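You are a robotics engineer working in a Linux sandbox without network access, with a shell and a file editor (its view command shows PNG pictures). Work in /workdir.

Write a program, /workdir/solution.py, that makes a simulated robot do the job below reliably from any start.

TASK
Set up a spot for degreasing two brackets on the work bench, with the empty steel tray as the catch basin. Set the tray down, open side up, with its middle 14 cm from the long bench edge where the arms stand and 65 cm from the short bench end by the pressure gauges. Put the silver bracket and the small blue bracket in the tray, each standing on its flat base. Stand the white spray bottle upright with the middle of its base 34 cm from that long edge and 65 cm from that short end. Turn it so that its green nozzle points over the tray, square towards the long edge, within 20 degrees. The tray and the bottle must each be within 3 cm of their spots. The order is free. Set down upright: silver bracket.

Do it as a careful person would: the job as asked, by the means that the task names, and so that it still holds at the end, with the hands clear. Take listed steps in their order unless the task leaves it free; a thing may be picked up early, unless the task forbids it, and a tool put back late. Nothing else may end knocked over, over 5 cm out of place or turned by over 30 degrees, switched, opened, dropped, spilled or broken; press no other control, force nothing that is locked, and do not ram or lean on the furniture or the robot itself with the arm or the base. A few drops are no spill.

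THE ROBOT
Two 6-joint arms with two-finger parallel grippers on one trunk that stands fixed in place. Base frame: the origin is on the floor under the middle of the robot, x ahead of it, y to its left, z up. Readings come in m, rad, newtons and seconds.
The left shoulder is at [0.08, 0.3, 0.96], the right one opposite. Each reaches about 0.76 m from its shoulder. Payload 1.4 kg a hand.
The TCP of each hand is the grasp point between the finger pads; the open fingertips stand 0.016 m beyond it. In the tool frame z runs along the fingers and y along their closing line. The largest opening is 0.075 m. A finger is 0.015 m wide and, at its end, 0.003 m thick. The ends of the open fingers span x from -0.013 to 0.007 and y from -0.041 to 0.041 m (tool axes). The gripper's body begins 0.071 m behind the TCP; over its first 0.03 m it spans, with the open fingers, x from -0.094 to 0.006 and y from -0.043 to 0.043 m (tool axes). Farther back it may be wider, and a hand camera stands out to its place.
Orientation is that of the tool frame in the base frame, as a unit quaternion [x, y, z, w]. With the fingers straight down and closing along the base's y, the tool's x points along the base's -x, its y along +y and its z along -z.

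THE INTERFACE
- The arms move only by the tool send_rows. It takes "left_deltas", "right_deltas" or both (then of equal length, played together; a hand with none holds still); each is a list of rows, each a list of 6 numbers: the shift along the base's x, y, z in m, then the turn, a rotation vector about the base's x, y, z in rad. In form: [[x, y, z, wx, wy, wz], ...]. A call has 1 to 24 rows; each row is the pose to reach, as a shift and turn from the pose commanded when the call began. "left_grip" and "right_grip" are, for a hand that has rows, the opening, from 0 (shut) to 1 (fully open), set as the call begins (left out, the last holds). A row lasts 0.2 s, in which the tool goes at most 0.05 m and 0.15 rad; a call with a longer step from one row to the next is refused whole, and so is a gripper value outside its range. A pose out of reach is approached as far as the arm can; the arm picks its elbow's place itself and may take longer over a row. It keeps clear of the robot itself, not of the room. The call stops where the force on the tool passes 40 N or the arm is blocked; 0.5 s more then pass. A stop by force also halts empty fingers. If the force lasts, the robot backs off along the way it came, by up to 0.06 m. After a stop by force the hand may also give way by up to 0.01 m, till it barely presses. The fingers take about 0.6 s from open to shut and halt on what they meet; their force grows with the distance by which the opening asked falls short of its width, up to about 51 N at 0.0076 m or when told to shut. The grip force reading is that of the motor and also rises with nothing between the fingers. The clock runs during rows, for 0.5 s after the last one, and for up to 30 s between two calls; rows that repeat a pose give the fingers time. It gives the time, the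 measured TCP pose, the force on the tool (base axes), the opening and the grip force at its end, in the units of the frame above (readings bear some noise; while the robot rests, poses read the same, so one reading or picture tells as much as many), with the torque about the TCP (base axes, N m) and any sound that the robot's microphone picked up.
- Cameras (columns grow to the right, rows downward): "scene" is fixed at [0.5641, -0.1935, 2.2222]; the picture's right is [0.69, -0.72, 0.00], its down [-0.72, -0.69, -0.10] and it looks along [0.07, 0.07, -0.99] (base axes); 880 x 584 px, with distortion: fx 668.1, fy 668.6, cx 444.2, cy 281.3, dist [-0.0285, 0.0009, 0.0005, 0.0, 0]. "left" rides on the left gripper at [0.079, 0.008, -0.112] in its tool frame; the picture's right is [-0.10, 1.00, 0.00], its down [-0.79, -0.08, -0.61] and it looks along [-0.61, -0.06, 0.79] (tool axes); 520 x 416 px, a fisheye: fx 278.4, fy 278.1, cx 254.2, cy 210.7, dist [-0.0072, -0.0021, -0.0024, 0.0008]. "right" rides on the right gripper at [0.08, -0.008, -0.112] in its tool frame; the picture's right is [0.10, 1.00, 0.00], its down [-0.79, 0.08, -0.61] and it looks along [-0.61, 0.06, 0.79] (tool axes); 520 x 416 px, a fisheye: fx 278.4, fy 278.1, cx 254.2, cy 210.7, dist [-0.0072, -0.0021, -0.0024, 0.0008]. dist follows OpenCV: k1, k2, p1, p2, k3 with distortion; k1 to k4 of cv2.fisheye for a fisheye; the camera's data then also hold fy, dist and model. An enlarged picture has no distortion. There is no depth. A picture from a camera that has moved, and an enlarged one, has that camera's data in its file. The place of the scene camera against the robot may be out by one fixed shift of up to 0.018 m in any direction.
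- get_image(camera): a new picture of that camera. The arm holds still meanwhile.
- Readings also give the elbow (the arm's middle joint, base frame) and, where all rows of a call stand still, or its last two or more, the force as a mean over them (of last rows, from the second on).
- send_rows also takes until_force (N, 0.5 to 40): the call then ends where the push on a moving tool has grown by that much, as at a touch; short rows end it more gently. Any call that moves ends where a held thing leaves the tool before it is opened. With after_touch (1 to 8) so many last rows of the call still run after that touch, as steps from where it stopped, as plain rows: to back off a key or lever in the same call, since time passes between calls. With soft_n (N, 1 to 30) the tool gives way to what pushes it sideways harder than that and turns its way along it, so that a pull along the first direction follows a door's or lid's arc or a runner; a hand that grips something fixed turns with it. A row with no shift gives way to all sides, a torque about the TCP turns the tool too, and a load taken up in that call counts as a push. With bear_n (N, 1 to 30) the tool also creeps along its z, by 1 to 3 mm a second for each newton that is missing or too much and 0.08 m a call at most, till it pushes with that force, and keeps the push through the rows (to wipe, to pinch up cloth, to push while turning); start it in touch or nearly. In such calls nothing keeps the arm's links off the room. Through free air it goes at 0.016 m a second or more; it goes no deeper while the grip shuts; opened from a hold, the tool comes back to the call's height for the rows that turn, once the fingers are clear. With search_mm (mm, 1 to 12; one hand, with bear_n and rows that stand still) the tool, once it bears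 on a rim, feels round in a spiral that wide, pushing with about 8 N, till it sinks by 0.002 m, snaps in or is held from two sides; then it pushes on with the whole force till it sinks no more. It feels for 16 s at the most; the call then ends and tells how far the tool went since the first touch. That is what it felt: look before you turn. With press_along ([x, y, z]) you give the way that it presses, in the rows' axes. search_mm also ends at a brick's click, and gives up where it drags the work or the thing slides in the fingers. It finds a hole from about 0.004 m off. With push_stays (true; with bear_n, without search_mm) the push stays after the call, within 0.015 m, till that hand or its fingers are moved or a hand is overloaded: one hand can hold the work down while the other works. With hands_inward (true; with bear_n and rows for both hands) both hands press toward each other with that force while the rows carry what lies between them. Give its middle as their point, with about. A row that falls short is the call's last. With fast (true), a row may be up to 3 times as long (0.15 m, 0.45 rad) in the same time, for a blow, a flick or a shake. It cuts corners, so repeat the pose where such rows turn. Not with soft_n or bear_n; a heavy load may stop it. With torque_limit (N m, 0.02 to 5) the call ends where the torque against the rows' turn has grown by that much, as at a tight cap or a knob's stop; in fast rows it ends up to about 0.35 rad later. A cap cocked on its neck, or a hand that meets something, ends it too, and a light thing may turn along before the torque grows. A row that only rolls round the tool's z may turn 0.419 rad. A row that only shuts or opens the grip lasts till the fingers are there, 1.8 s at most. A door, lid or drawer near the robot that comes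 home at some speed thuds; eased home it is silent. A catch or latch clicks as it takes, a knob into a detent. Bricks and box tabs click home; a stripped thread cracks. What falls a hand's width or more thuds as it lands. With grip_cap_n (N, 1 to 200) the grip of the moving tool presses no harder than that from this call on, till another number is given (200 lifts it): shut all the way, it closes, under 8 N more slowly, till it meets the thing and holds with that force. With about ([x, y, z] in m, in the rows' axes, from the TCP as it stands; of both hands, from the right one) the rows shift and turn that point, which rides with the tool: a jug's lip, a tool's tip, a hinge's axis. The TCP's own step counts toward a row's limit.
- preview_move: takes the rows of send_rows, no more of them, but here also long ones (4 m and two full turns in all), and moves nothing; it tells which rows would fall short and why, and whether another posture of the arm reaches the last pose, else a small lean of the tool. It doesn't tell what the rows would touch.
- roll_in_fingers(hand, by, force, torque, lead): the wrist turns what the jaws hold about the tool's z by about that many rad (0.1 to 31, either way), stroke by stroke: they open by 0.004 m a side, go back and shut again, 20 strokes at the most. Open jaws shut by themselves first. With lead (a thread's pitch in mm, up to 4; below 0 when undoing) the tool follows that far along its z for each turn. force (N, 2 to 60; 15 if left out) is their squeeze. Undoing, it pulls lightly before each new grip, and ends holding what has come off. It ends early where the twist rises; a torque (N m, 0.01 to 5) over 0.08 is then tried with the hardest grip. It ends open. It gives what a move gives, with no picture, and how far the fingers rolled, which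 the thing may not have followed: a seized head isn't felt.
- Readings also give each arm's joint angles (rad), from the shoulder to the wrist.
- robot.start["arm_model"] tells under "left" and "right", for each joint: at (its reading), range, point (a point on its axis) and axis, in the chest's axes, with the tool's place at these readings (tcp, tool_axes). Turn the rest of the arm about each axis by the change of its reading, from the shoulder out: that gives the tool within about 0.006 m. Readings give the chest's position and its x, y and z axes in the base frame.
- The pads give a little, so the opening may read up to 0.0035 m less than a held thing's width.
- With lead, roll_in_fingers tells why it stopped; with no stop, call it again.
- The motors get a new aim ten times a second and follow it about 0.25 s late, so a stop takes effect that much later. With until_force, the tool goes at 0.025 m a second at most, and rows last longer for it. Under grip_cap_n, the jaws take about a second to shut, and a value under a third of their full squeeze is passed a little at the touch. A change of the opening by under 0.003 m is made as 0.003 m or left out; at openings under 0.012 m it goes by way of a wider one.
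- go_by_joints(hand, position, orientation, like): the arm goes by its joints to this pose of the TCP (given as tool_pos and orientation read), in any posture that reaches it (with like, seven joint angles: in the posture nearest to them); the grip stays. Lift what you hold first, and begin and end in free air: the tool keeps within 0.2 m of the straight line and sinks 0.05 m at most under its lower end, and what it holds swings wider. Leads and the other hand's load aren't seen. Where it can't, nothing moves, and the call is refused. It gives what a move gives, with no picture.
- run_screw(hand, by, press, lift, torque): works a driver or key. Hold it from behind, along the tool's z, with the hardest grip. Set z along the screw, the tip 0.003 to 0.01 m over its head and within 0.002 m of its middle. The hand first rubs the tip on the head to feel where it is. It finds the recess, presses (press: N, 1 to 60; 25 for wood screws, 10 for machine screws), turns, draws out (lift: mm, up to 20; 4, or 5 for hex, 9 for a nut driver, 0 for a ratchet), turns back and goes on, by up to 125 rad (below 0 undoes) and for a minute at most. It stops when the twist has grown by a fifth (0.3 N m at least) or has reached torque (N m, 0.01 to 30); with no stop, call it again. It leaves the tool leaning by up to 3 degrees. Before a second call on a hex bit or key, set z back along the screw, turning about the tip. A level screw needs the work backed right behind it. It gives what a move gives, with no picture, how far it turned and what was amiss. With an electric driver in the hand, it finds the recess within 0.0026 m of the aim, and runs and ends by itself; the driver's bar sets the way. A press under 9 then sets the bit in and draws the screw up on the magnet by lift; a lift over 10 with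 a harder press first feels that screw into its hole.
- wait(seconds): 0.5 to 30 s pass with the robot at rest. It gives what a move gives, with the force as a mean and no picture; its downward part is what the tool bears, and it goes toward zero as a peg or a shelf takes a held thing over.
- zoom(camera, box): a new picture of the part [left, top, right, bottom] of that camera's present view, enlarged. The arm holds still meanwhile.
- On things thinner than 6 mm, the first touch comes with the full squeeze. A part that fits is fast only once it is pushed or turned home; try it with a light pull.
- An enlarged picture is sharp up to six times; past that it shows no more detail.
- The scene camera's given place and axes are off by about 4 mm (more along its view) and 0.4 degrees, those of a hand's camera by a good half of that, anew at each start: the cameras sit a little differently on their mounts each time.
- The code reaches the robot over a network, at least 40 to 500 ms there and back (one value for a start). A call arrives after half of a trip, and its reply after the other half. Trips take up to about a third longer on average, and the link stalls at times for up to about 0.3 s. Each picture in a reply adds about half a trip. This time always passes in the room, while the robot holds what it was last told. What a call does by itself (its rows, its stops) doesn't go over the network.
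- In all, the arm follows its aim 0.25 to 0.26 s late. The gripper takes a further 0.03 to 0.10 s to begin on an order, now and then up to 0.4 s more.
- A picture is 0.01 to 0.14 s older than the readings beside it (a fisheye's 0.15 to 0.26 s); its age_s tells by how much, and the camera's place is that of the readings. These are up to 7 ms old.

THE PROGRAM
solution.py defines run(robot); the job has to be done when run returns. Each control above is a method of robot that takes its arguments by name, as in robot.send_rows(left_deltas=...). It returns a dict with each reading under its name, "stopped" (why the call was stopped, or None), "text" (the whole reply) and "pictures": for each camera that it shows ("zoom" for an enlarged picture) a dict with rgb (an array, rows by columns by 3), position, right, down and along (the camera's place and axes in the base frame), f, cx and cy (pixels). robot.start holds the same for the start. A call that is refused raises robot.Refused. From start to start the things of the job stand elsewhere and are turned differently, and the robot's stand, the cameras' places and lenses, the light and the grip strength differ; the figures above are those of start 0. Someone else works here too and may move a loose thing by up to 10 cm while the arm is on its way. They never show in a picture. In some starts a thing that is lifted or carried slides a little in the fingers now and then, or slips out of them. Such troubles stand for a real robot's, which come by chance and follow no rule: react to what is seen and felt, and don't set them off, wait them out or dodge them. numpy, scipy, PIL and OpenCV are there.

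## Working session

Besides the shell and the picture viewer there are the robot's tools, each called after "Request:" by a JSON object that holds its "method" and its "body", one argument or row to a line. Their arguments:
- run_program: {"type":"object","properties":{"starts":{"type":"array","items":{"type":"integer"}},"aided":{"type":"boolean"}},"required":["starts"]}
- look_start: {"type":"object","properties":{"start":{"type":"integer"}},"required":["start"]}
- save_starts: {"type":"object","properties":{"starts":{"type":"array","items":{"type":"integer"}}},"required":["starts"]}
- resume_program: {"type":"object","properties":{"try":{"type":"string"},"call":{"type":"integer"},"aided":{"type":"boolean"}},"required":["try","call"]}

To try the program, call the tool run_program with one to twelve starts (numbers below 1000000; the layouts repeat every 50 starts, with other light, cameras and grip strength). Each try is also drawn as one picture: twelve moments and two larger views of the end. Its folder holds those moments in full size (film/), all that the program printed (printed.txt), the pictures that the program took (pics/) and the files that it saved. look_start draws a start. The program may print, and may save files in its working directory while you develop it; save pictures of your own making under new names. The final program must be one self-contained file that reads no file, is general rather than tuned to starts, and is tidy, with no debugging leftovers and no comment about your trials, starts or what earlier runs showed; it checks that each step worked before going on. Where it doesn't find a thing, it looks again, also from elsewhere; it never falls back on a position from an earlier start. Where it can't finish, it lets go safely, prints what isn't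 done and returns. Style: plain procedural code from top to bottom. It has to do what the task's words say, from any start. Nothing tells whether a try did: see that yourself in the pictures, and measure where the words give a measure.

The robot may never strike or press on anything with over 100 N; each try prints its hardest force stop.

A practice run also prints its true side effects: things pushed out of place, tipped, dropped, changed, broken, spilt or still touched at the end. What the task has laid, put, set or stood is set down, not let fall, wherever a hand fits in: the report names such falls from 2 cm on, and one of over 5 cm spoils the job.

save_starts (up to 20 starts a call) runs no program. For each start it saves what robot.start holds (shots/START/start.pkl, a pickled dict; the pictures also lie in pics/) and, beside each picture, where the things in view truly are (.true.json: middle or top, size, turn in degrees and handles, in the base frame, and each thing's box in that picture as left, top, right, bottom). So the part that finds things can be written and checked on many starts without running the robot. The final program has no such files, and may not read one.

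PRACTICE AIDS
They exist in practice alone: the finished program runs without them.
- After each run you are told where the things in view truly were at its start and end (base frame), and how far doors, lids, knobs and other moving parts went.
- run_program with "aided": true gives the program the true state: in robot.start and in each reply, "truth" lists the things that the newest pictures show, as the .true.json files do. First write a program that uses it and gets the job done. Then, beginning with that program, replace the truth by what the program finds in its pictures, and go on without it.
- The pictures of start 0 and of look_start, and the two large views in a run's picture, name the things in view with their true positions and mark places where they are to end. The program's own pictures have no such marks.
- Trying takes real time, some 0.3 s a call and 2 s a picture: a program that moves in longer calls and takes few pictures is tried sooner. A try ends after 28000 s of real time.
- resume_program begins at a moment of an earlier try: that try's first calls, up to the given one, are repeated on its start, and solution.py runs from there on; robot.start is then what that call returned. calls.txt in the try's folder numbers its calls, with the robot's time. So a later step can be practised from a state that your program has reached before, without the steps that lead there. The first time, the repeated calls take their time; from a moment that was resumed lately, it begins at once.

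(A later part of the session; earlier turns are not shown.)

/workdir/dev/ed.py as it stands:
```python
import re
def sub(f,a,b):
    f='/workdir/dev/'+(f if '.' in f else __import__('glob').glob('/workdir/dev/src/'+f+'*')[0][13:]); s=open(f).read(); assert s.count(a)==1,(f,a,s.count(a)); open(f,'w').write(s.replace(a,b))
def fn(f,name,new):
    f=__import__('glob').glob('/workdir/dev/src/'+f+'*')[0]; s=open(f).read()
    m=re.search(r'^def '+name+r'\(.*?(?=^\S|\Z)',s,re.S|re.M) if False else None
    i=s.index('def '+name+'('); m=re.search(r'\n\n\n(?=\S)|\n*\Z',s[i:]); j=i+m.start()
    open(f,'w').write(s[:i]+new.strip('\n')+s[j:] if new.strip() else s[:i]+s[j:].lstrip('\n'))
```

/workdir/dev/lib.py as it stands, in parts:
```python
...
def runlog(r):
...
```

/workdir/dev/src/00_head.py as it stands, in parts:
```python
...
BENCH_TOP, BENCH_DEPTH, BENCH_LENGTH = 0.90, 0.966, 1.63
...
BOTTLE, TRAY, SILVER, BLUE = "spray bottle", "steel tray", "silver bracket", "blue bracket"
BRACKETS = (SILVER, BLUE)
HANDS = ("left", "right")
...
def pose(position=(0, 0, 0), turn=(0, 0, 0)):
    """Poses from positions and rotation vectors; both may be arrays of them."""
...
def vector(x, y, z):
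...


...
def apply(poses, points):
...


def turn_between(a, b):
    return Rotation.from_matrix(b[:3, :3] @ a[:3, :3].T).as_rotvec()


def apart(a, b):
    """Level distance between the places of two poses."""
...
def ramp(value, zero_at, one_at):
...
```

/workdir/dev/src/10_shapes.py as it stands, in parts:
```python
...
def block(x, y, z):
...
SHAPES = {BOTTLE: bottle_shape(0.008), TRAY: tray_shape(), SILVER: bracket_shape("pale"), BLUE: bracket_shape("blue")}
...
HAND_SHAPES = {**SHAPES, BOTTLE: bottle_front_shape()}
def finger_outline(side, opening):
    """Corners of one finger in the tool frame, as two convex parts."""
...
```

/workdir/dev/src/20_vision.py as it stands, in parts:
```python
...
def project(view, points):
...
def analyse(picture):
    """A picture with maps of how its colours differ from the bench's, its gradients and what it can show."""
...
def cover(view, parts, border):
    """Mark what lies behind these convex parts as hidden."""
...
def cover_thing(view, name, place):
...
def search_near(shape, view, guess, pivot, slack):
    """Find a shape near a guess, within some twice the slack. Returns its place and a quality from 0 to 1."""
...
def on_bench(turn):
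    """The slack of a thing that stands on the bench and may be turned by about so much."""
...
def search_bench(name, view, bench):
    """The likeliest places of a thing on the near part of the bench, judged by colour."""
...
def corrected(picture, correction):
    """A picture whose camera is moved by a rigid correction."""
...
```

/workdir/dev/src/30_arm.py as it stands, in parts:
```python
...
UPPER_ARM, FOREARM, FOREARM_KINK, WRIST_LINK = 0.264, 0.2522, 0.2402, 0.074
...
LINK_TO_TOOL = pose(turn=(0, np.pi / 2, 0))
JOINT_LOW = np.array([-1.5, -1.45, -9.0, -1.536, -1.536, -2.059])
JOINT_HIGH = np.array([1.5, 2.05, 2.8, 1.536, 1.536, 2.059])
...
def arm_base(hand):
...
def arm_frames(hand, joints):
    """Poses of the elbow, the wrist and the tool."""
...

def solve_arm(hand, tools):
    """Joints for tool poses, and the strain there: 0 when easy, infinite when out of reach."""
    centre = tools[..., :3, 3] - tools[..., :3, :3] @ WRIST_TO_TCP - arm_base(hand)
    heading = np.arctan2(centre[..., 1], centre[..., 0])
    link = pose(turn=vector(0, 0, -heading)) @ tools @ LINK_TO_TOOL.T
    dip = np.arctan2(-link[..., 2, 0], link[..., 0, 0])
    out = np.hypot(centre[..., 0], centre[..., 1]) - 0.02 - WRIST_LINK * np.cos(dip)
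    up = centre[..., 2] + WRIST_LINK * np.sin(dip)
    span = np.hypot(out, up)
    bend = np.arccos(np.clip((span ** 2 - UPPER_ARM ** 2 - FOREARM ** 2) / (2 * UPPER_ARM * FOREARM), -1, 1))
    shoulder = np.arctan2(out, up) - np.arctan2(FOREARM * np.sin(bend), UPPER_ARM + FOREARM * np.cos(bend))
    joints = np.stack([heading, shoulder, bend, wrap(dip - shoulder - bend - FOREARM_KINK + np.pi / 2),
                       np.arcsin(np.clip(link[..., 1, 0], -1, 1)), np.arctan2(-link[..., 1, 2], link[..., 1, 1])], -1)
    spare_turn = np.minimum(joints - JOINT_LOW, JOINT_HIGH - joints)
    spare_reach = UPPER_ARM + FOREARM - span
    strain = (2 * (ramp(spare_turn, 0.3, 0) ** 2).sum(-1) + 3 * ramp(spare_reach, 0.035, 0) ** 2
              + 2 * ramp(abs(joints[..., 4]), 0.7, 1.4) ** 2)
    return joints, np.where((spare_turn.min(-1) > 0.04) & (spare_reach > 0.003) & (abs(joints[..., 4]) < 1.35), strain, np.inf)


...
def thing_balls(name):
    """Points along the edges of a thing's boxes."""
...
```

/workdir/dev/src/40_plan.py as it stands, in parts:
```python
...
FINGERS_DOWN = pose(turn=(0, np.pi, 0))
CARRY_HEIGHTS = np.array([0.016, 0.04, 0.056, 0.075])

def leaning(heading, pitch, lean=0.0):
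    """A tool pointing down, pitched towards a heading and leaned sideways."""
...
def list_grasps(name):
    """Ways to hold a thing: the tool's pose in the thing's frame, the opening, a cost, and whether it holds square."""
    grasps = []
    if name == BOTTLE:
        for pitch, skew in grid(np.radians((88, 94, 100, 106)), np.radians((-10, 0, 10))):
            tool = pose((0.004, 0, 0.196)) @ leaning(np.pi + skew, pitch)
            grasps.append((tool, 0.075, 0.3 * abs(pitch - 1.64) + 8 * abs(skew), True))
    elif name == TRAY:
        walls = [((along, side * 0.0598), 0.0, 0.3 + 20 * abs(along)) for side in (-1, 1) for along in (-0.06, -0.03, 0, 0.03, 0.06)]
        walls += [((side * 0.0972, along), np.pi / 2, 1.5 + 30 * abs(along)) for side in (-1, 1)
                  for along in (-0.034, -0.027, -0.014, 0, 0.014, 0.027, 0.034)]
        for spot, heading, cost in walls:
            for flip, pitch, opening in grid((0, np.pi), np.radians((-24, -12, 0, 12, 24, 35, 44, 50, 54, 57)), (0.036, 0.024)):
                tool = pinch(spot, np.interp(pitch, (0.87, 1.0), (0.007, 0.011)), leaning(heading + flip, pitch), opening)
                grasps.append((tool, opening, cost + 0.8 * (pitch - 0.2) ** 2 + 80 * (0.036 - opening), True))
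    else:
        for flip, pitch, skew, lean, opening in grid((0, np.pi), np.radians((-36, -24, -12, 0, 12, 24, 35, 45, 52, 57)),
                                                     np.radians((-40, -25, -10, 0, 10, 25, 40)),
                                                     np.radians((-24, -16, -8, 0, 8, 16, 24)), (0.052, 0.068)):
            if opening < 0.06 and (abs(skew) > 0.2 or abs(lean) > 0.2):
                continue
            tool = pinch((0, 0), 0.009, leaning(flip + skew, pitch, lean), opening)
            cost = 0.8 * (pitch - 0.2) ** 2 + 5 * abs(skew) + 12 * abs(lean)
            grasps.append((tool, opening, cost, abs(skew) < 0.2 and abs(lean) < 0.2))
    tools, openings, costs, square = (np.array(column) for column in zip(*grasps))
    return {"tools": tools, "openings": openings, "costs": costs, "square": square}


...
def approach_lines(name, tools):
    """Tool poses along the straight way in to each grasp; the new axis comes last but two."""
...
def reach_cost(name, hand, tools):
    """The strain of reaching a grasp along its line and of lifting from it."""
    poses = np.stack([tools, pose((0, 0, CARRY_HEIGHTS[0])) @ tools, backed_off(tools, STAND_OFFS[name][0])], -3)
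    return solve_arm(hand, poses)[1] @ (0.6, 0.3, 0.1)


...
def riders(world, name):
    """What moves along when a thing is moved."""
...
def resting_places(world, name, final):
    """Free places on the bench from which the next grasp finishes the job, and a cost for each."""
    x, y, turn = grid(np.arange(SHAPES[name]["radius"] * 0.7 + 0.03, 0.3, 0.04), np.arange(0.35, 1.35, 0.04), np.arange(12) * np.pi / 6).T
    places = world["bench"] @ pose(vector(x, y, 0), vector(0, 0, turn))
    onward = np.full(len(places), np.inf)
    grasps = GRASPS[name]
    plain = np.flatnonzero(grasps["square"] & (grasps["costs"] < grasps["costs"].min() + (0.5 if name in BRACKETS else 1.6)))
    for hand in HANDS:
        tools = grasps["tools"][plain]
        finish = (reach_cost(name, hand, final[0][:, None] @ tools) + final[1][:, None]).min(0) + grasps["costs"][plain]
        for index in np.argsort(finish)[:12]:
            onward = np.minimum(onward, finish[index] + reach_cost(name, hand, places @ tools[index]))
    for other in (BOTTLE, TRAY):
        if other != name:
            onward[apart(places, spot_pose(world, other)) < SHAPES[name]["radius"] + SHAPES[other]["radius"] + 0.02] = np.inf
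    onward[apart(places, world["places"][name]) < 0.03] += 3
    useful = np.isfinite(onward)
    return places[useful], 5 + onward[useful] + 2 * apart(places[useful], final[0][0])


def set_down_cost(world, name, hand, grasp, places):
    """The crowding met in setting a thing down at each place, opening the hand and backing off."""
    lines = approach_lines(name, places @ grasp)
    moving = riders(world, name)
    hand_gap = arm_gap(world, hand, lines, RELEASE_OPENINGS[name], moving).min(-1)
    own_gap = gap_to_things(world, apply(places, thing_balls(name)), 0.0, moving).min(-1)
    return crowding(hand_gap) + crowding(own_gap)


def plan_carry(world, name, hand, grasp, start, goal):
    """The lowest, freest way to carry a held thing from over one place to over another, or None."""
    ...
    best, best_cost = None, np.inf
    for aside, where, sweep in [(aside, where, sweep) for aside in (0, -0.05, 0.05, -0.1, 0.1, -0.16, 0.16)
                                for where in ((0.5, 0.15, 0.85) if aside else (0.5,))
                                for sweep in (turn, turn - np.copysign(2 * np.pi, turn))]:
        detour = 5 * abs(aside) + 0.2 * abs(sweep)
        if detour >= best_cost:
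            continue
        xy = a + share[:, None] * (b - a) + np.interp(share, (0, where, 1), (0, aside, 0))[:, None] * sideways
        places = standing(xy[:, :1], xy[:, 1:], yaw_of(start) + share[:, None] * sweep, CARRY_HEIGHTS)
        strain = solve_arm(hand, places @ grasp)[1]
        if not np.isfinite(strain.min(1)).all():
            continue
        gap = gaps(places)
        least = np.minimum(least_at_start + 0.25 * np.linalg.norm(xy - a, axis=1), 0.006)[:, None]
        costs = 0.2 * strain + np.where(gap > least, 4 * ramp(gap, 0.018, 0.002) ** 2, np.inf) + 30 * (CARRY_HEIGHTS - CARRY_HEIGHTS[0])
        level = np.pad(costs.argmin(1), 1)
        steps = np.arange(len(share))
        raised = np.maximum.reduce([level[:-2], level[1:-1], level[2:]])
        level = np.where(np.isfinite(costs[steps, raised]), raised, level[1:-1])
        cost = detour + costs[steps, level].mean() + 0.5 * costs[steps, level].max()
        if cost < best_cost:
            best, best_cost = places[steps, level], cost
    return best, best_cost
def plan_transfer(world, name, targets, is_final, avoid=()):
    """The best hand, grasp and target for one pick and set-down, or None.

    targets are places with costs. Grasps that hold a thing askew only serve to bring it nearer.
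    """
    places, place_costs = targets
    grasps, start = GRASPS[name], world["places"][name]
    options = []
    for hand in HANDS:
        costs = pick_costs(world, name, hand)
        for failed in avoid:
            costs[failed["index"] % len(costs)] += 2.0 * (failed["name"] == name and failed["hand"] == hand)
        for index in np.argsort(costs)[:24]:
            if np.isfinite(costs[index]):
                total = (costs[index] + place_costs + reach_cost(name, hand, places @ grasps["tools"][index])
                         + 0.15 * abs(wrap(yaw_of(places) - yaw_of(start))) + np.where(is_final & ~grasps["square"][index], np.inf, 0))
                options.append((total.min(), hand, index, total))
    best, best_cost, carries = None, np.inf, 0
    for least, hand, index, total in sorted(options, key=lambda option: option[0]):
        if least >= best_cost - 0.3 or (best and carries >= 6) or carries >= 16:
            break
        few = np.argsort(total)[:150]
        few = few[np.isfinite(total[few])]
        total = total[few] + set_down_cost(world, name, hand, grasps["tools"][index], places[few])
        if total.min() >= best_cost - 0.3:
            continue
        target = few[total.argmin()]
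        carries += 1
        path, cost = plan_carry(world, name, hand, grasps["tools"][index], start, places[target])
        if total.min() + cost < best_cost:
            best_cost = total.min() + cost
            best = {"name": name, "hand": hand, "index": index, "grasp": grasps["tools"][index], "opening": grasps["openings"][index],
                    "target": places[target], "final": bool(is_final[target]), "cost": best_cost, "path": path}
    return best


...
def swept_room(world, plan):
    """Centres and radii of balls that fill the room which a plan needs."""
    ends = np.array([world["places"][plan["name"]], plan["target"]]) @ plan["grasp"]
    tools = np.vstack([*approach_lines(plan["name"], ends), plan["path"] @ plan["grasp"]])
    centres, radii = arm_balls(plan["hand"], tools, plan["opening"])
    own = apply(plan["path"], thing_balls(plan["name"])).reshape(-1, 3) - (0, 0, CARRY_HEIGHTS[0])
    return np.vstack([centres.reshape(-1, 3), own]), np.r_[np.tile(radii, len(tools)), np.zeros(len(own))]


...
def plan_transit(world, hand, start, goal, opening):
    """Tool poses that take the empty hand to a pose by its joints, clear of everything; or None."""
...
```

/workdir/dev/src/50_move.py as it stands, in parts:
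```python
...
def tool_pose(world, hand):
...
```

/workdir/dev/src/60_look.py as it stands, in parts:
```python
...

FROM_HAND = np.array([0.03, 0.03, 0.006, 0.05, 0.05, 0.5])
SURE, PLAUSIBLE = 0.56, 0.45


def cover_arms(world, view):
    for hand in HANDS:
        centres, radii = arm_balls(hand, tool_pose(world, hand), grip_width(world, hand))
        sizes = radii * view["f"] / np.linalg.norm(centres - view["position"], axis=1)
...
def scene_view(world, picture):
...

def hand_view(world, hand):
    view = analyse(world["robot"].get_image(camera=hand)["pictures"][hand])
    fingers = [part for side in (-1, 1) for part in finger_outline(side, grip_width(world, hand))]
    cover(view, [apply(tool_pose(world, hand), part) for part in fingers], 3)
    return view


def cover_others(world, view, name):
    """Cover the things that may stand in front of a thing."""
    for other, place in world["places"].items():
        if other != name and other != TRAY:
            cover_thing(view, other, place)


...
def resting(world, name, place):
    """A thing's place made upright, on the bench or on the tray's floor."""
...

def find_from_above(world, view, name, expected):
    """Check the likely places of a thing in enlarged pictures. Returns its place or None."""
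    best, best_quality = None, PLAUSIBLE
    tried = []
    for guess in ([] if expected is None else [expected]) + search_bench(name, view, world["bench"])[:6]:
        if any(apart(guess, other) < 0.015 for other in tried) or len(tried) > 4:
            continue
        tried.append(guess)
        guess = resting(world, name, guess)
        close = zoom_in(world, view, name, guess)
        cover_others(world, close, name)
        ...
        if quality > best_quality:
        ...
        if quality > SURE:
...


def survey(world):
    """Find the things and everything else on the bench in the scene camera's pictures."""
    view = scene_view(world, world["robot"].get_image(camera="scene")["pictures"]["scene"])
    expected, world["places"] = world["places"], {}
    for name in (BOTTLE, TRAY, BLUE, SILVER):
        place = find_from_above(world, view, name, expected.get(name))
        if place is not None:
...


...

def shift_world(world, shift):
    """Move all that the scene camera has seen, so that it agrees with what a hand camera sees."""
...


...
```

```bash
cd /workdir/dev; python - <<'E'
from lib import *
for run_ in ['6','7.5','7.20']:
    L=runlog(run_); aim={}; print(run_)
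    for i,(k,kw,r) in enumerate(L['calls'][:55]):
        if k!='send_rows': continue
        h='left' if 'left_deltas' in kw else 'right'; d=np.array(kw[h+'_deltas'])[-1]; P=tool_pose({'reading':r},h)
        if h not in aim: aim[h]=P.copy()
        else: aim[h][:3,3]+=d[:3]; aim[h][:3,:3]=Rotation.from_rotvec(d[3:]).as_matrix()@aim[h][:3,:3]
        t=[t for t in r.get('truth') or [] if t['name']=='spray bottle']
        if r[h+'_gripper_force']>30 and r[h+'_gripper_width']>.03:
            print(' ',i+1,(P[:3,3]*1000).round(),'lag',((aim[h]-P)[:3,3]*1000).round(),((solve_arm(h,aim[h])[0]-solve_arm(h,P)[0])*1000).round(),r[h+'_contact_force'],r[h+'_ft_torque'],t and (t[0]['foot_top_z'][0],t[0]['tilt']),bool(r['stopped']))
        if r['stopped']: aim[h]=P.copy()
E
```

```text
6
  17 [ 435.   38. 1106.] lag [-1.  1. -1.] [  6.  -5.  -2.  19. -10.  -5.] [-2.2, -2.1, 0.3] [-0.03, 0.03, 0.0] (0.9, 0) False
  18 [ 435.   38. 1107.] lag [-1. -0. 14.] [  4. -20. -21.  25.  -9.  -3.] [-0.5, -0.7, -3.4] [0.1, -0.16, 0.03] (0.9, 0) False
  19 [ 664. -131. 1106.] lag [  1. -11.  30.] [ -9. -14. -23. -44. -26. -32.] [-8.5, -2.9, -4.2] [0.34, -0.07, 0.09] (0.9, 0) False
  20 [ 669. -142. 1107.] lag [ -2. -12.  41.] [ -9. -25. -11. -88. -25. -38.] [-5.6, -2.3, -3.0] [0.26, 0.23, 0.11] (0.9, 1) False
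  21 [ 669. -142. 1106.] lag [ -2. -11.  29.] [ -9. -17.  -1. -78. -22. -32.] [0.6, 0.3, 0.9] [0.23, 0.21, 0.11] (0.9, 0) False
7.5
  19 [ 547.   11. 1094.] lag [ 1.  4. -1.] [  6.   6. -16.  23.   1. -13.] [-3.8, -3.1, -0.4] [0.03, -0.06, 0.03] (0.9, 0) False
  20 [ 549.   11. 1096.] lag [-1.  4. 13.] [ 11. -20. -21.  34. -11. -14.] [-2.9, -1.9, -3.4] [0.1, -0.15, 0.02] (0.9, 1) False
  21 [ 549.   11. 1097.] lag [-4.  3. 26.] [ 13. -28. -20.  -7. -14.  -9.] [-0.4, -2.2, -6.8] [0.04, -0.19, 0.05] (0.9, 1) False
  22 [ 549.   11. 1097.] lag [-7.  3. 39.] [ 14. -33. -20. -52. -16.  -4.] [-0.1, -0.1, -4.5] [-0.02, -0.19, -0.01] (0.9, 1) False
  23 [ 549.   11. 1098.] lag [-9.  3. 52.] [ 14. -35. -24. -93. -11.  -0.] [1.0, -1.4, -4.7] [-0.08, -0.15, 0.03] (0.9, 1) False
  24 [ 549.   11. 1098.] lag [-12.   2.  63.] [  14.  -36.  -31. -132.   -7.    2.] [0.5, -1.2, -4.8] [-0.17, 0.04, -0.07] (0.9, 1) False
  25 [ 608.  -48. 1098.] lag [-5. -7. 76.] [  -0.  -36.  -55. -127.  -22.  -28.] [-6.7, -2.0, -6.8] [0.06, -0.01, 0.0] (0.9, 1) False
  26 [ 690. -127. 1100.] lag [-10.  -7.  86.] [  -2.  -41.  -58. -139.  -14.  -29.] [-5.8, -0.8, -8.9] [0.17, 0.01, 0.04] (0.9, 2) False
  27 [ 761. -200. 1101.] lag [-16.  -4.  96.] [   2.  -41.  -64. -153.  -16.  -26.] [-11.3, -0.7, -7.6] [0.12, -0.09, 0.06] (0.899, 2) False
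  28 [ 821. -256. 1098.] lag [-24.  -1. 108.] [   5.  -29. -117. -131.  -13.  -24.] [0.0, -0.7, -1.2] [0.06, 0.03, 0.1] (0.899, 2) True
7.20
  18 [ 399. -120. 1108.] lag [-1.  1.  5.] [ 10. -10. -13.  24. -11. -17.] [-3.4, -2.5, 0.0] [-0.02, -0.09, -0.02] (0.9, 0) False
  19 [ 401. -120. 1110.] lag [-3.  1. 19.] [ -2. -19. -31.   7.  18.   3.] [0.7, -0.2, -4.1] [0.04, -0.32, -0.01] (0.9, 1) False
  20 [ 401. -122. 1110.] lag [-5.  3. 33.] [ -2. -28. -33. -42.  28.  19.] [-0.3, 0.6, -2.0] [-0.02, -0.16, -0.11] (0.899, 2) False
  21 [ 398. -120. 1111.] lag [-5.  2. 46.] [  1. -35. -38. -85.  16.  10.] [0.2, 0.0, -5.7] [-0.11, -0.27, -0.08] (0.899, 3) False
  22 [ 398. -119. 1112.] lag [-4.  0. 59.] [   1.  -38.  -44. -126.    7.   -1.] [-0.5, 0.0, -5.0] [-0.05, -0.1, -0.04] (0.899, 3) False
  23 [ 399. -119. 1115.] lag [-4. -1. 68.] [   0.  -40.  -51. -152.    2.  -11.] [-2.0, -0.3, -8.8] [-0.03, 0.05, -0.02] (0.903, 2) False
  24 [ 492. -180. 1109.] lag [-2. -5. 83.] [ -10.  -45.  -61. -157.    3.  -15.] [-0.7, -1.2, -0.2] [-0.03, 0.04, 0.07] (0.899, 2) True
  43 [ 491. -186. 1114.] lag [ 2.  3. -4.] [ 8.  9. -5. 11. -4. -6.] [-3.1, -0.5, -0.2] [-0.02, 0.0, 0.05] (0.9, 0) False
  44 [ 495. -186. 1116.] lag [-2.  3. 11.] [  8. -15. -10.   2.  -2.   7.] [-0.7, -0.3, -4.9] [-0.01, -0.32, -0.03] (0.9, 1) False
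  45 [ 494. -186. 1116.] lag [-5.  4. 25.] [  6. -27. -14. -33.   2.  24.] [0.9, 0.3, -7.0] [-0.08, -0.33, -0.01] (0.9, 1) False
  46 [ 494. -186. 1117.] lag [-7.  3. 38.] [  4. -34. -18. -71.   6.  29.] [0.7, 0.4, -3.6] [-0.07, -0.13, -0.08] (0.9, 1) False
  47 [ 493. -185. 1118.] lag [-9.  3. 51.] [   2.  -39.  -24. -110.   11.   26.] [2.6, -1.1, -7.3] [-0.12, -0.21, -0.08] (0.899, 2) False
  48 [ 492. -184. 1118.] lag [-9.  1. 63.] [   2.  -40.  -32. -146.    0.   14.] [-1.0, 0.8, -8.3] [-0.11, -0.13, -0.09] (0.899, 2) False
  49 [ 577. -236. 1120.] lag [-7. -4. 74.] [  -1.  -35.  -42. -154.  -20.  -12.] [-6.0, -0.9, -9.4] [0.2, -0.06, 0.05] (0.899, 3) False
  50 [ 662. -288. 1121.] lag [-11.  -5.  84.] [  -4.  -41.  -43. -162.  -10.  -10.] [-10.3, 0.6, -8.9] [0.14, -0.21, 0.1] (0.899, 6) False
  51 [ 662. -291. 1117.] lag [-16.  -3.  97.] [  -3.  -59.  -44. -174.   -5.   10.] [-1.1, -0.9, -0.9] [-0.01, 0.17, 0.05] (0.899, 3) True
```

```bash
cd /workdir/dev; cp -r src /tmp/src_v1; cat > src/50_move.py <<'E'
# ---------------------------------------------------------------- moving

PARK = {hand: pose(arm_base(hand), (0, 0, heading)) @ pose((0.22, 0, 0.14)) @ leaning(0, np.radians(45))
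        for hand, heading in zip(HANDS, (0.55, -0.55))}
FULL_OPENING = 0.075
BRISK, CAREFUL, SLOW = (0.04, 0.11, 14), (0.02, 0.08, 4), (0.012, 0.05, 3)  # shift and turn per row, rows per call

# Per joint: its stiffness, how far friction makes it trail its command, and the most that the command may run ahead.
STIFFNESS = np.array([80, 80, 80, 10, 10, 10])
TRAIL = np.array([0.003, 0.006, 0.008, 0.006, 0.004, 0.003])
MOST_LEAD = np.array([0.04, 0.05, 0.05, 0.1, 0.08, 0.08])


def read_pose(world, hand):
    reading = world["reading"]
    return pose(reading[hand + "_tool_pos"], Rotation.from_quat(reading[hand + "_orientation"]).as_rotvec())


def read_joints(world, hand):
    return solve_arm(hand, read_pose(world, hand))[0]


def tool_pose(world, hand):
    """Where the tool truly is, as far as the errors of the joints' readings are known."""
    return arm_frames(hand, read_joints(world, hand) - world["misread"][hand])[2]


def grip_width(world, hand):
    return world["reading"][hand + "_gripper_width"]


def send(world, hand, rows, opening):
    """Play rows with one hand. Returns why the call was stopped, or None."""
    arguments = {hand + "_deltas": np.asarray(rows, float).tolist()}
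    if opening is not None:
        arguments[hand + "_grip"] = float(np.clip(opening / FULL_OPENING, 0, 1))
    world["reading"] = world["robot"].send_rows(**arguments)
    if world["reading"]["stopped"]:
        world["aim"][hand], world["trail"][hand] = read_joints(world, hand), np.zeros(6)
    return world["reading"]["stopped"]


def resample(poses, pace, gentle_ends):
    """Poses along a path, one for each row."""
    poses = np.array(poses)
    turns = Rotation.from_matrix(poses[:, :3, :3])
    lengths = np.maximum(np.linalg.norm(np.diff(poses[:, :3, 3], axis=0), axis=1) / pace[0],
                         (turns[1:] * turns[:-1].inv()).magnitude() / pace[1])
    marks = np.r_[0, np.cumsum(lengths + 1e-6)]
    speeds = np.ones(int(marks[-1]) + 1)
    if gentle_ends:
        speeds = np.r_[0.6, speeds[1:], 0.4]
    times = np.minimum(marks[-1] * np.cumsum(speeds) / speeds.sum(), marks[-1])
    return pose(vector(*(np.interp(times, marks, poses[:, axis, 3]) for axis in range(3))), Slerp(marks, turns)(times).as_rotvec())


def follow(world, hand, path, pace, opening=None, lift=None):
    """Take the tool through a list of poses. Returns why it was stopped, or None.

    The joints are soft, so their commands run ahead: by what friction takes, and either by what
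    they were last seen to lag or, where lift is given, by what pulls upward with that force.
    """
    poses = resample([tool_pose(world, hand), *path], pace, False)
    for leg in np.array_split(poses, -(-len(poses) // pace[2])):
        last, trail = read_joints(world, hand), world["trail"][hand]
        lead = np.clip(world["aim"][hand] - last - trail, -MOST_LEAD, MOST_LEAD)
        aims = [world["aim"][hand]]
        for joints in solve_arm(hand, leg)[0] + world["misread"][hand]:
            last, trail = joints, np.clip(trail + 2 * (joints - last), -TRAIL, TRAIL)
            if lift is not None:
                lead = lift * jacobian(hand, joints)[2] / STIFFNESS
            aims.append(np.clip(joints + trail + lead, JOINT_LOW, JOINT_HIGH))
        commands = arm_frames(hand, np.array(aims))[2]
        rows = [twist(commands[0], command) for command in resample(commands, pace, True)]
        if len(rows) > 24:
            return "the arm has fallen behind"
        world["aim"][hand], world["trail"][hand] = aims[-1], trail
        stopped = send(world, hand, rows, opening)
        if stopped:
            return stopped
    return None


def settle(world, hand, goal, tries):
    """Go straight to a pose, and go on till the tool is there. Returns why it was stopped, or None."""
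    for _ in range(tries):
        error = twist(tool_pose(world, hand), goal)
        if abs(error[2]) < 0.002 and np.linalg.norm(error[:3]) < 0.003 and np.linalg.norm(error[3:]) < 0.025:
            break
        stopped = follow(world, hand, [goal], SLOW)
        if stopped:
            return stopped
    return None


def set_opening(world, hand, opening):
    return send(world, hand, np.zeros((4, 6)), opening)


def go_to(world, hand, goal, opening):
    """Take the empty hand to a pose through free air. Returns what went wrong, or None."""
    path = plan_transit(world, hand, tool_pose(world, hand), goal, opening)
    if path is None:
        return "there is no free way for the arm"
    return follow(world, hand, path[1:], BRISK, opening)


def park(world, hand):
    """Take a hand off the bench and out of the scene camera's sight."""
    for _ in range(4):
        tool = tool_pose(world, hand)
        if np.linalg.norm(tool[:3, 3] - PARK[hand][:3, 3]) < 0.03 or not go_to(world, hand, PARK[hand], grip_width(world, hand)):
            return
        follow(world, hand, [pose((-0.015, 0, 0.05)) @ tool_pose(world, hand)], CAREFUL)


def raise_and_park(world, hand):
    """The first move, made before anything is known: up above the bench top, then back."""
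    world["aim"][hand], world["trail"][hand] = read_joints(world, hand), np.zeros(6)
    tool = tool_pose(world, hand)
    lifted = pose((0, 0, max(BENCH_TOP + 0.11 - tool[2, 3], 0))) @ tool
    ends = solve_arm(hand, np.array([lifted, PARK[hand]]))[0]
    follow(world, hand, arm_frames(hand, np.linspace(ends[0], ends[1], 12))[2], BRISK)
E
python - <<'E'
from ed import *
sub('00','''def turn_between(a, b):
    return Rotation.from_matrix(b[:3, :3] @ a[:3, :3].T).as_rotvec()
''','''def twist(a, b):
    """The shift and the rotation vector that lead from one pose to another."""
    return np.r_[(b - a)[:3, 3], Rotation.from_matrix(b[:3, :3] @ a[:3, :3].T).as_rotvec()]
''')
sub('30','-1.45, -9.0,','-1.45, 0.12,')
sub('30','''def solve_arm(''','''def jacobian(hand, joints):
    tools = arm_frames(hand, joints + 1e-4 * np.vstack([np.zeros(6), np.eye(6)]))[2]
    return np.array([twist(tools[0], tool) for tool in tools[1:]]).T / 1e-4


def solve_arm(''')
sub('30','''    spare_reach = UPPER_ARM + FOREARM - span
    strain = (2 * (ramp(spare_turn, 0.3, 0) ** 2).sum(-1) + 3 * ramp(spare_reach, 0.035, 0) ** 2
              + 2 * ramp(abs(joints[..., 4]), 0.7, 1.4) ** 2)
    return joints, np.where((spare_turn.min(-1) > 0.04) & (spare_reach > 0.003) & (abs(joints[..., 4]) < 1.35), strain, np.inf)''',
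'''    strain = (2 * (ramp(spare_turn, 0.3, 0) ** 2).sum(-1) + 3 * ramp(UPPER_ARM + FOREARM - span, 0.035, 0) ** 2
              + 2 * ramp(abs(joints[..., 4]), 0.7, 1.4) ** 2)
    return joints, np.where((spare_turn.min(-1) > 0.05) & (abs(joints[..., 4]) < 1.35), strain, np.inf)''')

sub('60','''FROM_HAND = np.array([0.03, 0.03, 0.006, 0.05, 0.05, 0.5])
SURE, PLAUSIBLE = 0.56, 0.45
''','''SURE, PLAUSIBLE = 0.56, 0.45

# Spreads of what is misread: the scene camera's shift in x and y, then the left and the right arm's joints.
FIRST_DOUBT = np.diag(np.r_[0.012, 0.012, np.tile((0.018, 0.032, 0.028, 0.028, 0.032, 0.035), 2)] ** 2)
SIGHTING_NOISE = np.array([0.005, 0.005, 0.004, 0.022, 0.022, 0.035])
''')
fn('60','hand_view','''
def hand_view(world, hand):
    tool = tool_pose(world, hand)
    picture = world["robot"].get_image(camera=hand)["pictures"][hand]
    view = analyse(corrected(picture, tool @ np.linalg.inv(read_pose(world, hand))))
    cover(view, [apply(tool, part) for side in (-1, 1) for part in finger_outline(side, grip_width(world, hand))], 3)
    return view
''')
fn('60','zoom_in','''
def zoom_in(world, name, guess):
    """Look for a thing near a guess in an enlarged picture of the scene. Returns its place and a quality."""
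    shape, scene = SHAPES[name], world["scene"]
    reach = shape["radius"] + 0.05
    corners = project(scene, guess[:3, 3] + block((-reach, reach), (0,), (0, shape["height"])))
    middle = (corners.min(0) + corners.max(0)) / 2
    size = np.array(scene["open"].shape[::-1])
    half = min(max(np.linalg.norm(corners - middle, axis=1).max(), 40), size[1] / 2)
    middle = np.clip(middle, half, size - half)
    box = np.r_[middle - half, middle + half].round().astype(int).tolist()
    view = scene_view(world, world["robot"].zoom(camera="scene", box=box)["pictures"]["zoom"])
    for other, place in world["places"].items():
        if other not in (name, TRAY):
            cover_thing(view, other, place)
    place, quality = search_near(shape, view, guess, guess[:3, 3], on_bench(3.0 if name in BRACKETS else 0.25))
    return resting(world, name, place), quality


def still_there(world, name):
    """Whether the scene camera shows a thing in its known place."""
    place, quality = zoom_in(world, name, world["places"][name])
    return quality > PLAUSIBLE and apart(place, world["places"][name]) < 0.008
''')
fn('60','cover_others','')
fn('60','find_from_above','''
def find_from_above(world, name, expected):
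    """Check the likely places of a thing in enlarged pictures. Returns its place or None."""
    best, best_quality = None, PLAUSIBLE
    tried = []
    for guess in ([] if expected is None else [expected]) + search_bench(name, world["scene"], world["bench"])[:6]:
        if any(apart(guess, other) < 0.015 for other in tried) or len(tried) > 4:
            continue
        tried.append(guess)
        place, quality = zoom_in(world, name, resting(world, name, guess))
        if quality > best_quality:
            best, best_quality = place, quality
        if quality > SURE:
            break
    return best
''')
sub('60','''    view = scene_view(world, world["robot"].get_image(camera="scene")["pictures"]["scene"])
    expected,''','''    view = world["scene"] = scene_view(world, world["robot"].get_image(camera="scene")["pictures"]["scene"])
    expected,''')
sub('60','find_from_above(world, view, name, expected.get(name))','find_from_above(world, name, expected.get(name))')
fn('60','shift_world','''
def misread_slope(world, hand):
    """How each thing that may be misread displaces what a hand camera sees."""
    slope = np.zeros((6, 14))
    slope[:2, :2] = np.eye(2)
    first = 2 + 6 * HANDS.index(hand)
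    slope[:, first:first + 6] = jacobian(hand, read_joints(world, hand))
    return slope


def sighting_spread(world, hand):
    """The covariance between where a hand camera sees a thing and where the scene camera does."""
    slope = misread_slope(world, hand)
    return slope @ world["doubt"] @ slope.T + np.diag(SIGHTING_NOISE ** 2)


def calibrate(world, hand, name, seen):
    """Learn from a sighting how the joints and the scene camera are misread (a Kalman step).

    Returns the sighting as it reads after that.
    """
    tool, slope = tool_pose(world, hand), misread_slope(world, hand)
    surprise = twist(tool, seen @ np.linalg.inv(world["places"][name]) @ tool)
    gain = world["doubt"] @ slope.T @ np.linalg.inv(sighting_spread(world, hand))
    world["doubt"] = world["doubt"] - gain @ slope @ world["doubt"]
    shift, left, right = np.split(gain @ surprise, (2, 8))
    world["misread"] = {"left": world["misread"]["left"] + left, "right": world["misread"]["right"] + right}
    move = pose((*shift, 0))
    world["correction"], world["bench"] = move @ world["correction"], move @ world["bench"]
    world["scene"] = corrected(world["scene"], move)
    world["places"] = {other: move @ place for other, place in world["places"].items()}
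    return tool_pose(world, hand) @ np.linalg.inv(tool) @ seen
''')
fn('60','sight','''
def sight(world, hand, name, guess, slack, held=None):
    """Look for a thing near a guess with a hand camera. Returns its place or None."""
    view = hand_view(world, hand)
    if held:
        cover_thing(view, held, world["places"][held])
    place, quality = search_near(HAND_SHAPES[name], view, guess, tool_pose(world, hand)[:3, 3], slack)
    return place if quality > PLAUSIBLE else None
''')

# planner: holds, bottle on the bench
sub('40','''CARRY_HEIGHTS = np.array([0.016, 0.04, 0.056, 0.075])''','''LIFTS = np.array([0.016, 0.042, 0.056, 0.075])
CARRY_HEIGHTS = {BOTTLE: np.zeros(1), TRAY: LIFTS, SILVER: LIFTS, BLUE: LIFTS}''')
sub('40','''    """Ways to hold a thing: the tool's pose in the thing's frame, the opening, a cost, and whether it holds square."""''',
'''    """Ways to hold a thing, in its own frame.

    Each has the tool's pose, the opening, a cost, the angle by which the shutting fingers
    turn the thing, and whether they hold it upright.
    """''')
sub('40','8 * abs(skew), True))','8 * abs(skew), 0.0, True))')
sub('40','80 * (0.036 - opening), True))','80 * (0.036 - opening), 0.0, True))')
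sub('40','cost, abs(skew) < 0.2 and abs(lean) < 0.2))','cost, skew, abs(lean) < 0.2))')
sub('40','''    tools, openings, costs, square = (np.array(column) for column in zip(*grasps))
    return {"tools": tools, "openings": openings, "costs": costs, "square": square}''','''    tools, openings, costs, turns, upright = (np.array(column) for column in zip(*grasps))
    return {"tools": tools, "holds": pose(turn=vector(0, 0, -turns)) @ tools, "openings": openings, "costs": costs, "upright": upright}''')
sub('40','pose((0.004, 0, 0.196))','pose((0.004, 0, 0.2))')
sub('40','pose((0, 0, CARRY_HEIGHTS[0])) @ tools,','pose((0, 0, LIFTS[0])) @ tools,')
sub('40','grasps["square"] & (grasps["costs"]','grasps["upright"] & (grasps["costs"]')
sub('40','''        tools = grasps["tools"][plain]''','''        tools = grasps["holds"][plain]''')
sub('40','''    moving = riders(world, name)
    own = thing_balls(name) -''','''    moving, heights = riders(world, name), CARRY_HEIGHTS[name]
    own = thing_balls(name) -''')
sub('40','share[:, None] * sweep, CARRY_HEIGHTS)','share[:, None] * sweep, heights)')
sub('40','30 * (CARRY_HEIGHTS - CARRY_HEIGHTS[0])','30 * (heights - heights[0])')
sub('40','(0, 0, CARRY_HEIGHTS[0])\n','(0, 0, LIFTS[0])\n')
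sub('40','Grasps that hold a thing askew only','Grasps that hold a thing tilted only')
sub('40','reach_cost(name, hand, places @ grasps["tools"][index])','reach_cost(name, hand, places @ grasps["holds"][index])')
sub('40','~grasps["square"][index]','~grasps["upright"][index]')
sub('40','''        few = np.argsort(total)[:150]''','''        tool, hold = grasps["tools"][index], grasps["holds"][index]
        few = np.argsort(total)[:150]''')
sub('40','set_down_cost(world, name, hand, grasps["tools"][index], places[few])','set_down_cost(world, name, hand, hold, places[few])')
sub('40','plan_carry(world, name, hand, grasps["tools"][index], start, places[target])','plan_carry(world, name, hand, hold, start @ tool @ np.linalg.inv(hold), places[target])')
sub('40','"grasp": grasps["tools"][index], "opening"','"grasp": tool, "hold": hold, "opening"')
sub('40','''    ends = np.array([world["places"][plan["name"]], plan["target"]]) @ plan["grasp"]
    tools = np.vstack([*approach_lines(plan["name"], ends), plan["path"] @ plan["grasp"]])''','''    ends = np.array([world["places"][plan["name"]] @ plan["grasp"], plan["target"] @ plan["hold"]])
    tools = np.vstack([*approach_lines(plan["name"], ends), plan["path"] @ plan["hold"]])''')
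E
cat t_plan.py
```

```text
from lib import *
from collections import Counter
def desc(p,w):
    G=p['grasp']; z=G[:3,2]; pitch=np.degrees(np.arctan2(G[2,0],-G[2,2]))*-1
    t=np.linalg.inv(w['bench'])@p['target']
    return f"{p['name'][:5]}:{p['hand'][0].upper()} {'FIN' if p['final'] else 'rel'} c{p['cost']:.1f} p{pitch:.0f} g{GRASPS[p['name']]['costs'][p['index']]:.1f} y{np.degrees(wrap(yaw_of(t)-np.pi/2,np.pi)):.0f} h{(p['path'][:,2,3].max()-.9)*1000:.0f}"
for i in (map(int,sys.argv[1:]) if sys.argv[1:] else range(40)):
    s,T=load(i); v=analyse(s['pictures']['scene']); b,C,_=find_bench(v); fx,fy,_=T['work bench front']['top']; tb=standing(fx-.13,fy-.815,0)
    v=corrected(v,C); tp=true_pose(T,BLUE); e=search_bench(BLUE,v,b)[0]; sh=pose(np.r_[(tp-e)[:2,3],0]); v=corrected(v,sh)
    w={'bench':tb,'places':{n:true_pose(T,n) for n in SHAPES}}
    for n in SHAPES: cover(v,[apply(w['places'][n],p) for p in SHAPES[n]['parts']],4)
    cover(v,[apply(tb,block((-.1,.12),(0,1.63),(0,)))],0)
    w['clutter']=map_clutter(v,tb); o=[]; t0=time.time(); undone=[BOTTLE,TRAY,SILVER,BLUE]; moves=Counter()
    for k in range(12):
        p=plan_next(w,undone,[],moves)
        if p is None: o.append('NONE'); break
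        o.append(desc(p,w)); w['places'][p['name']]=p['target']; moves[p['name']]+=1
        if p['final']: undone.remove(p['name'])
        if not undone: break
    print(i,' | '.join(o),f'{time.time()-t0:.0f}s',flush=True)
```

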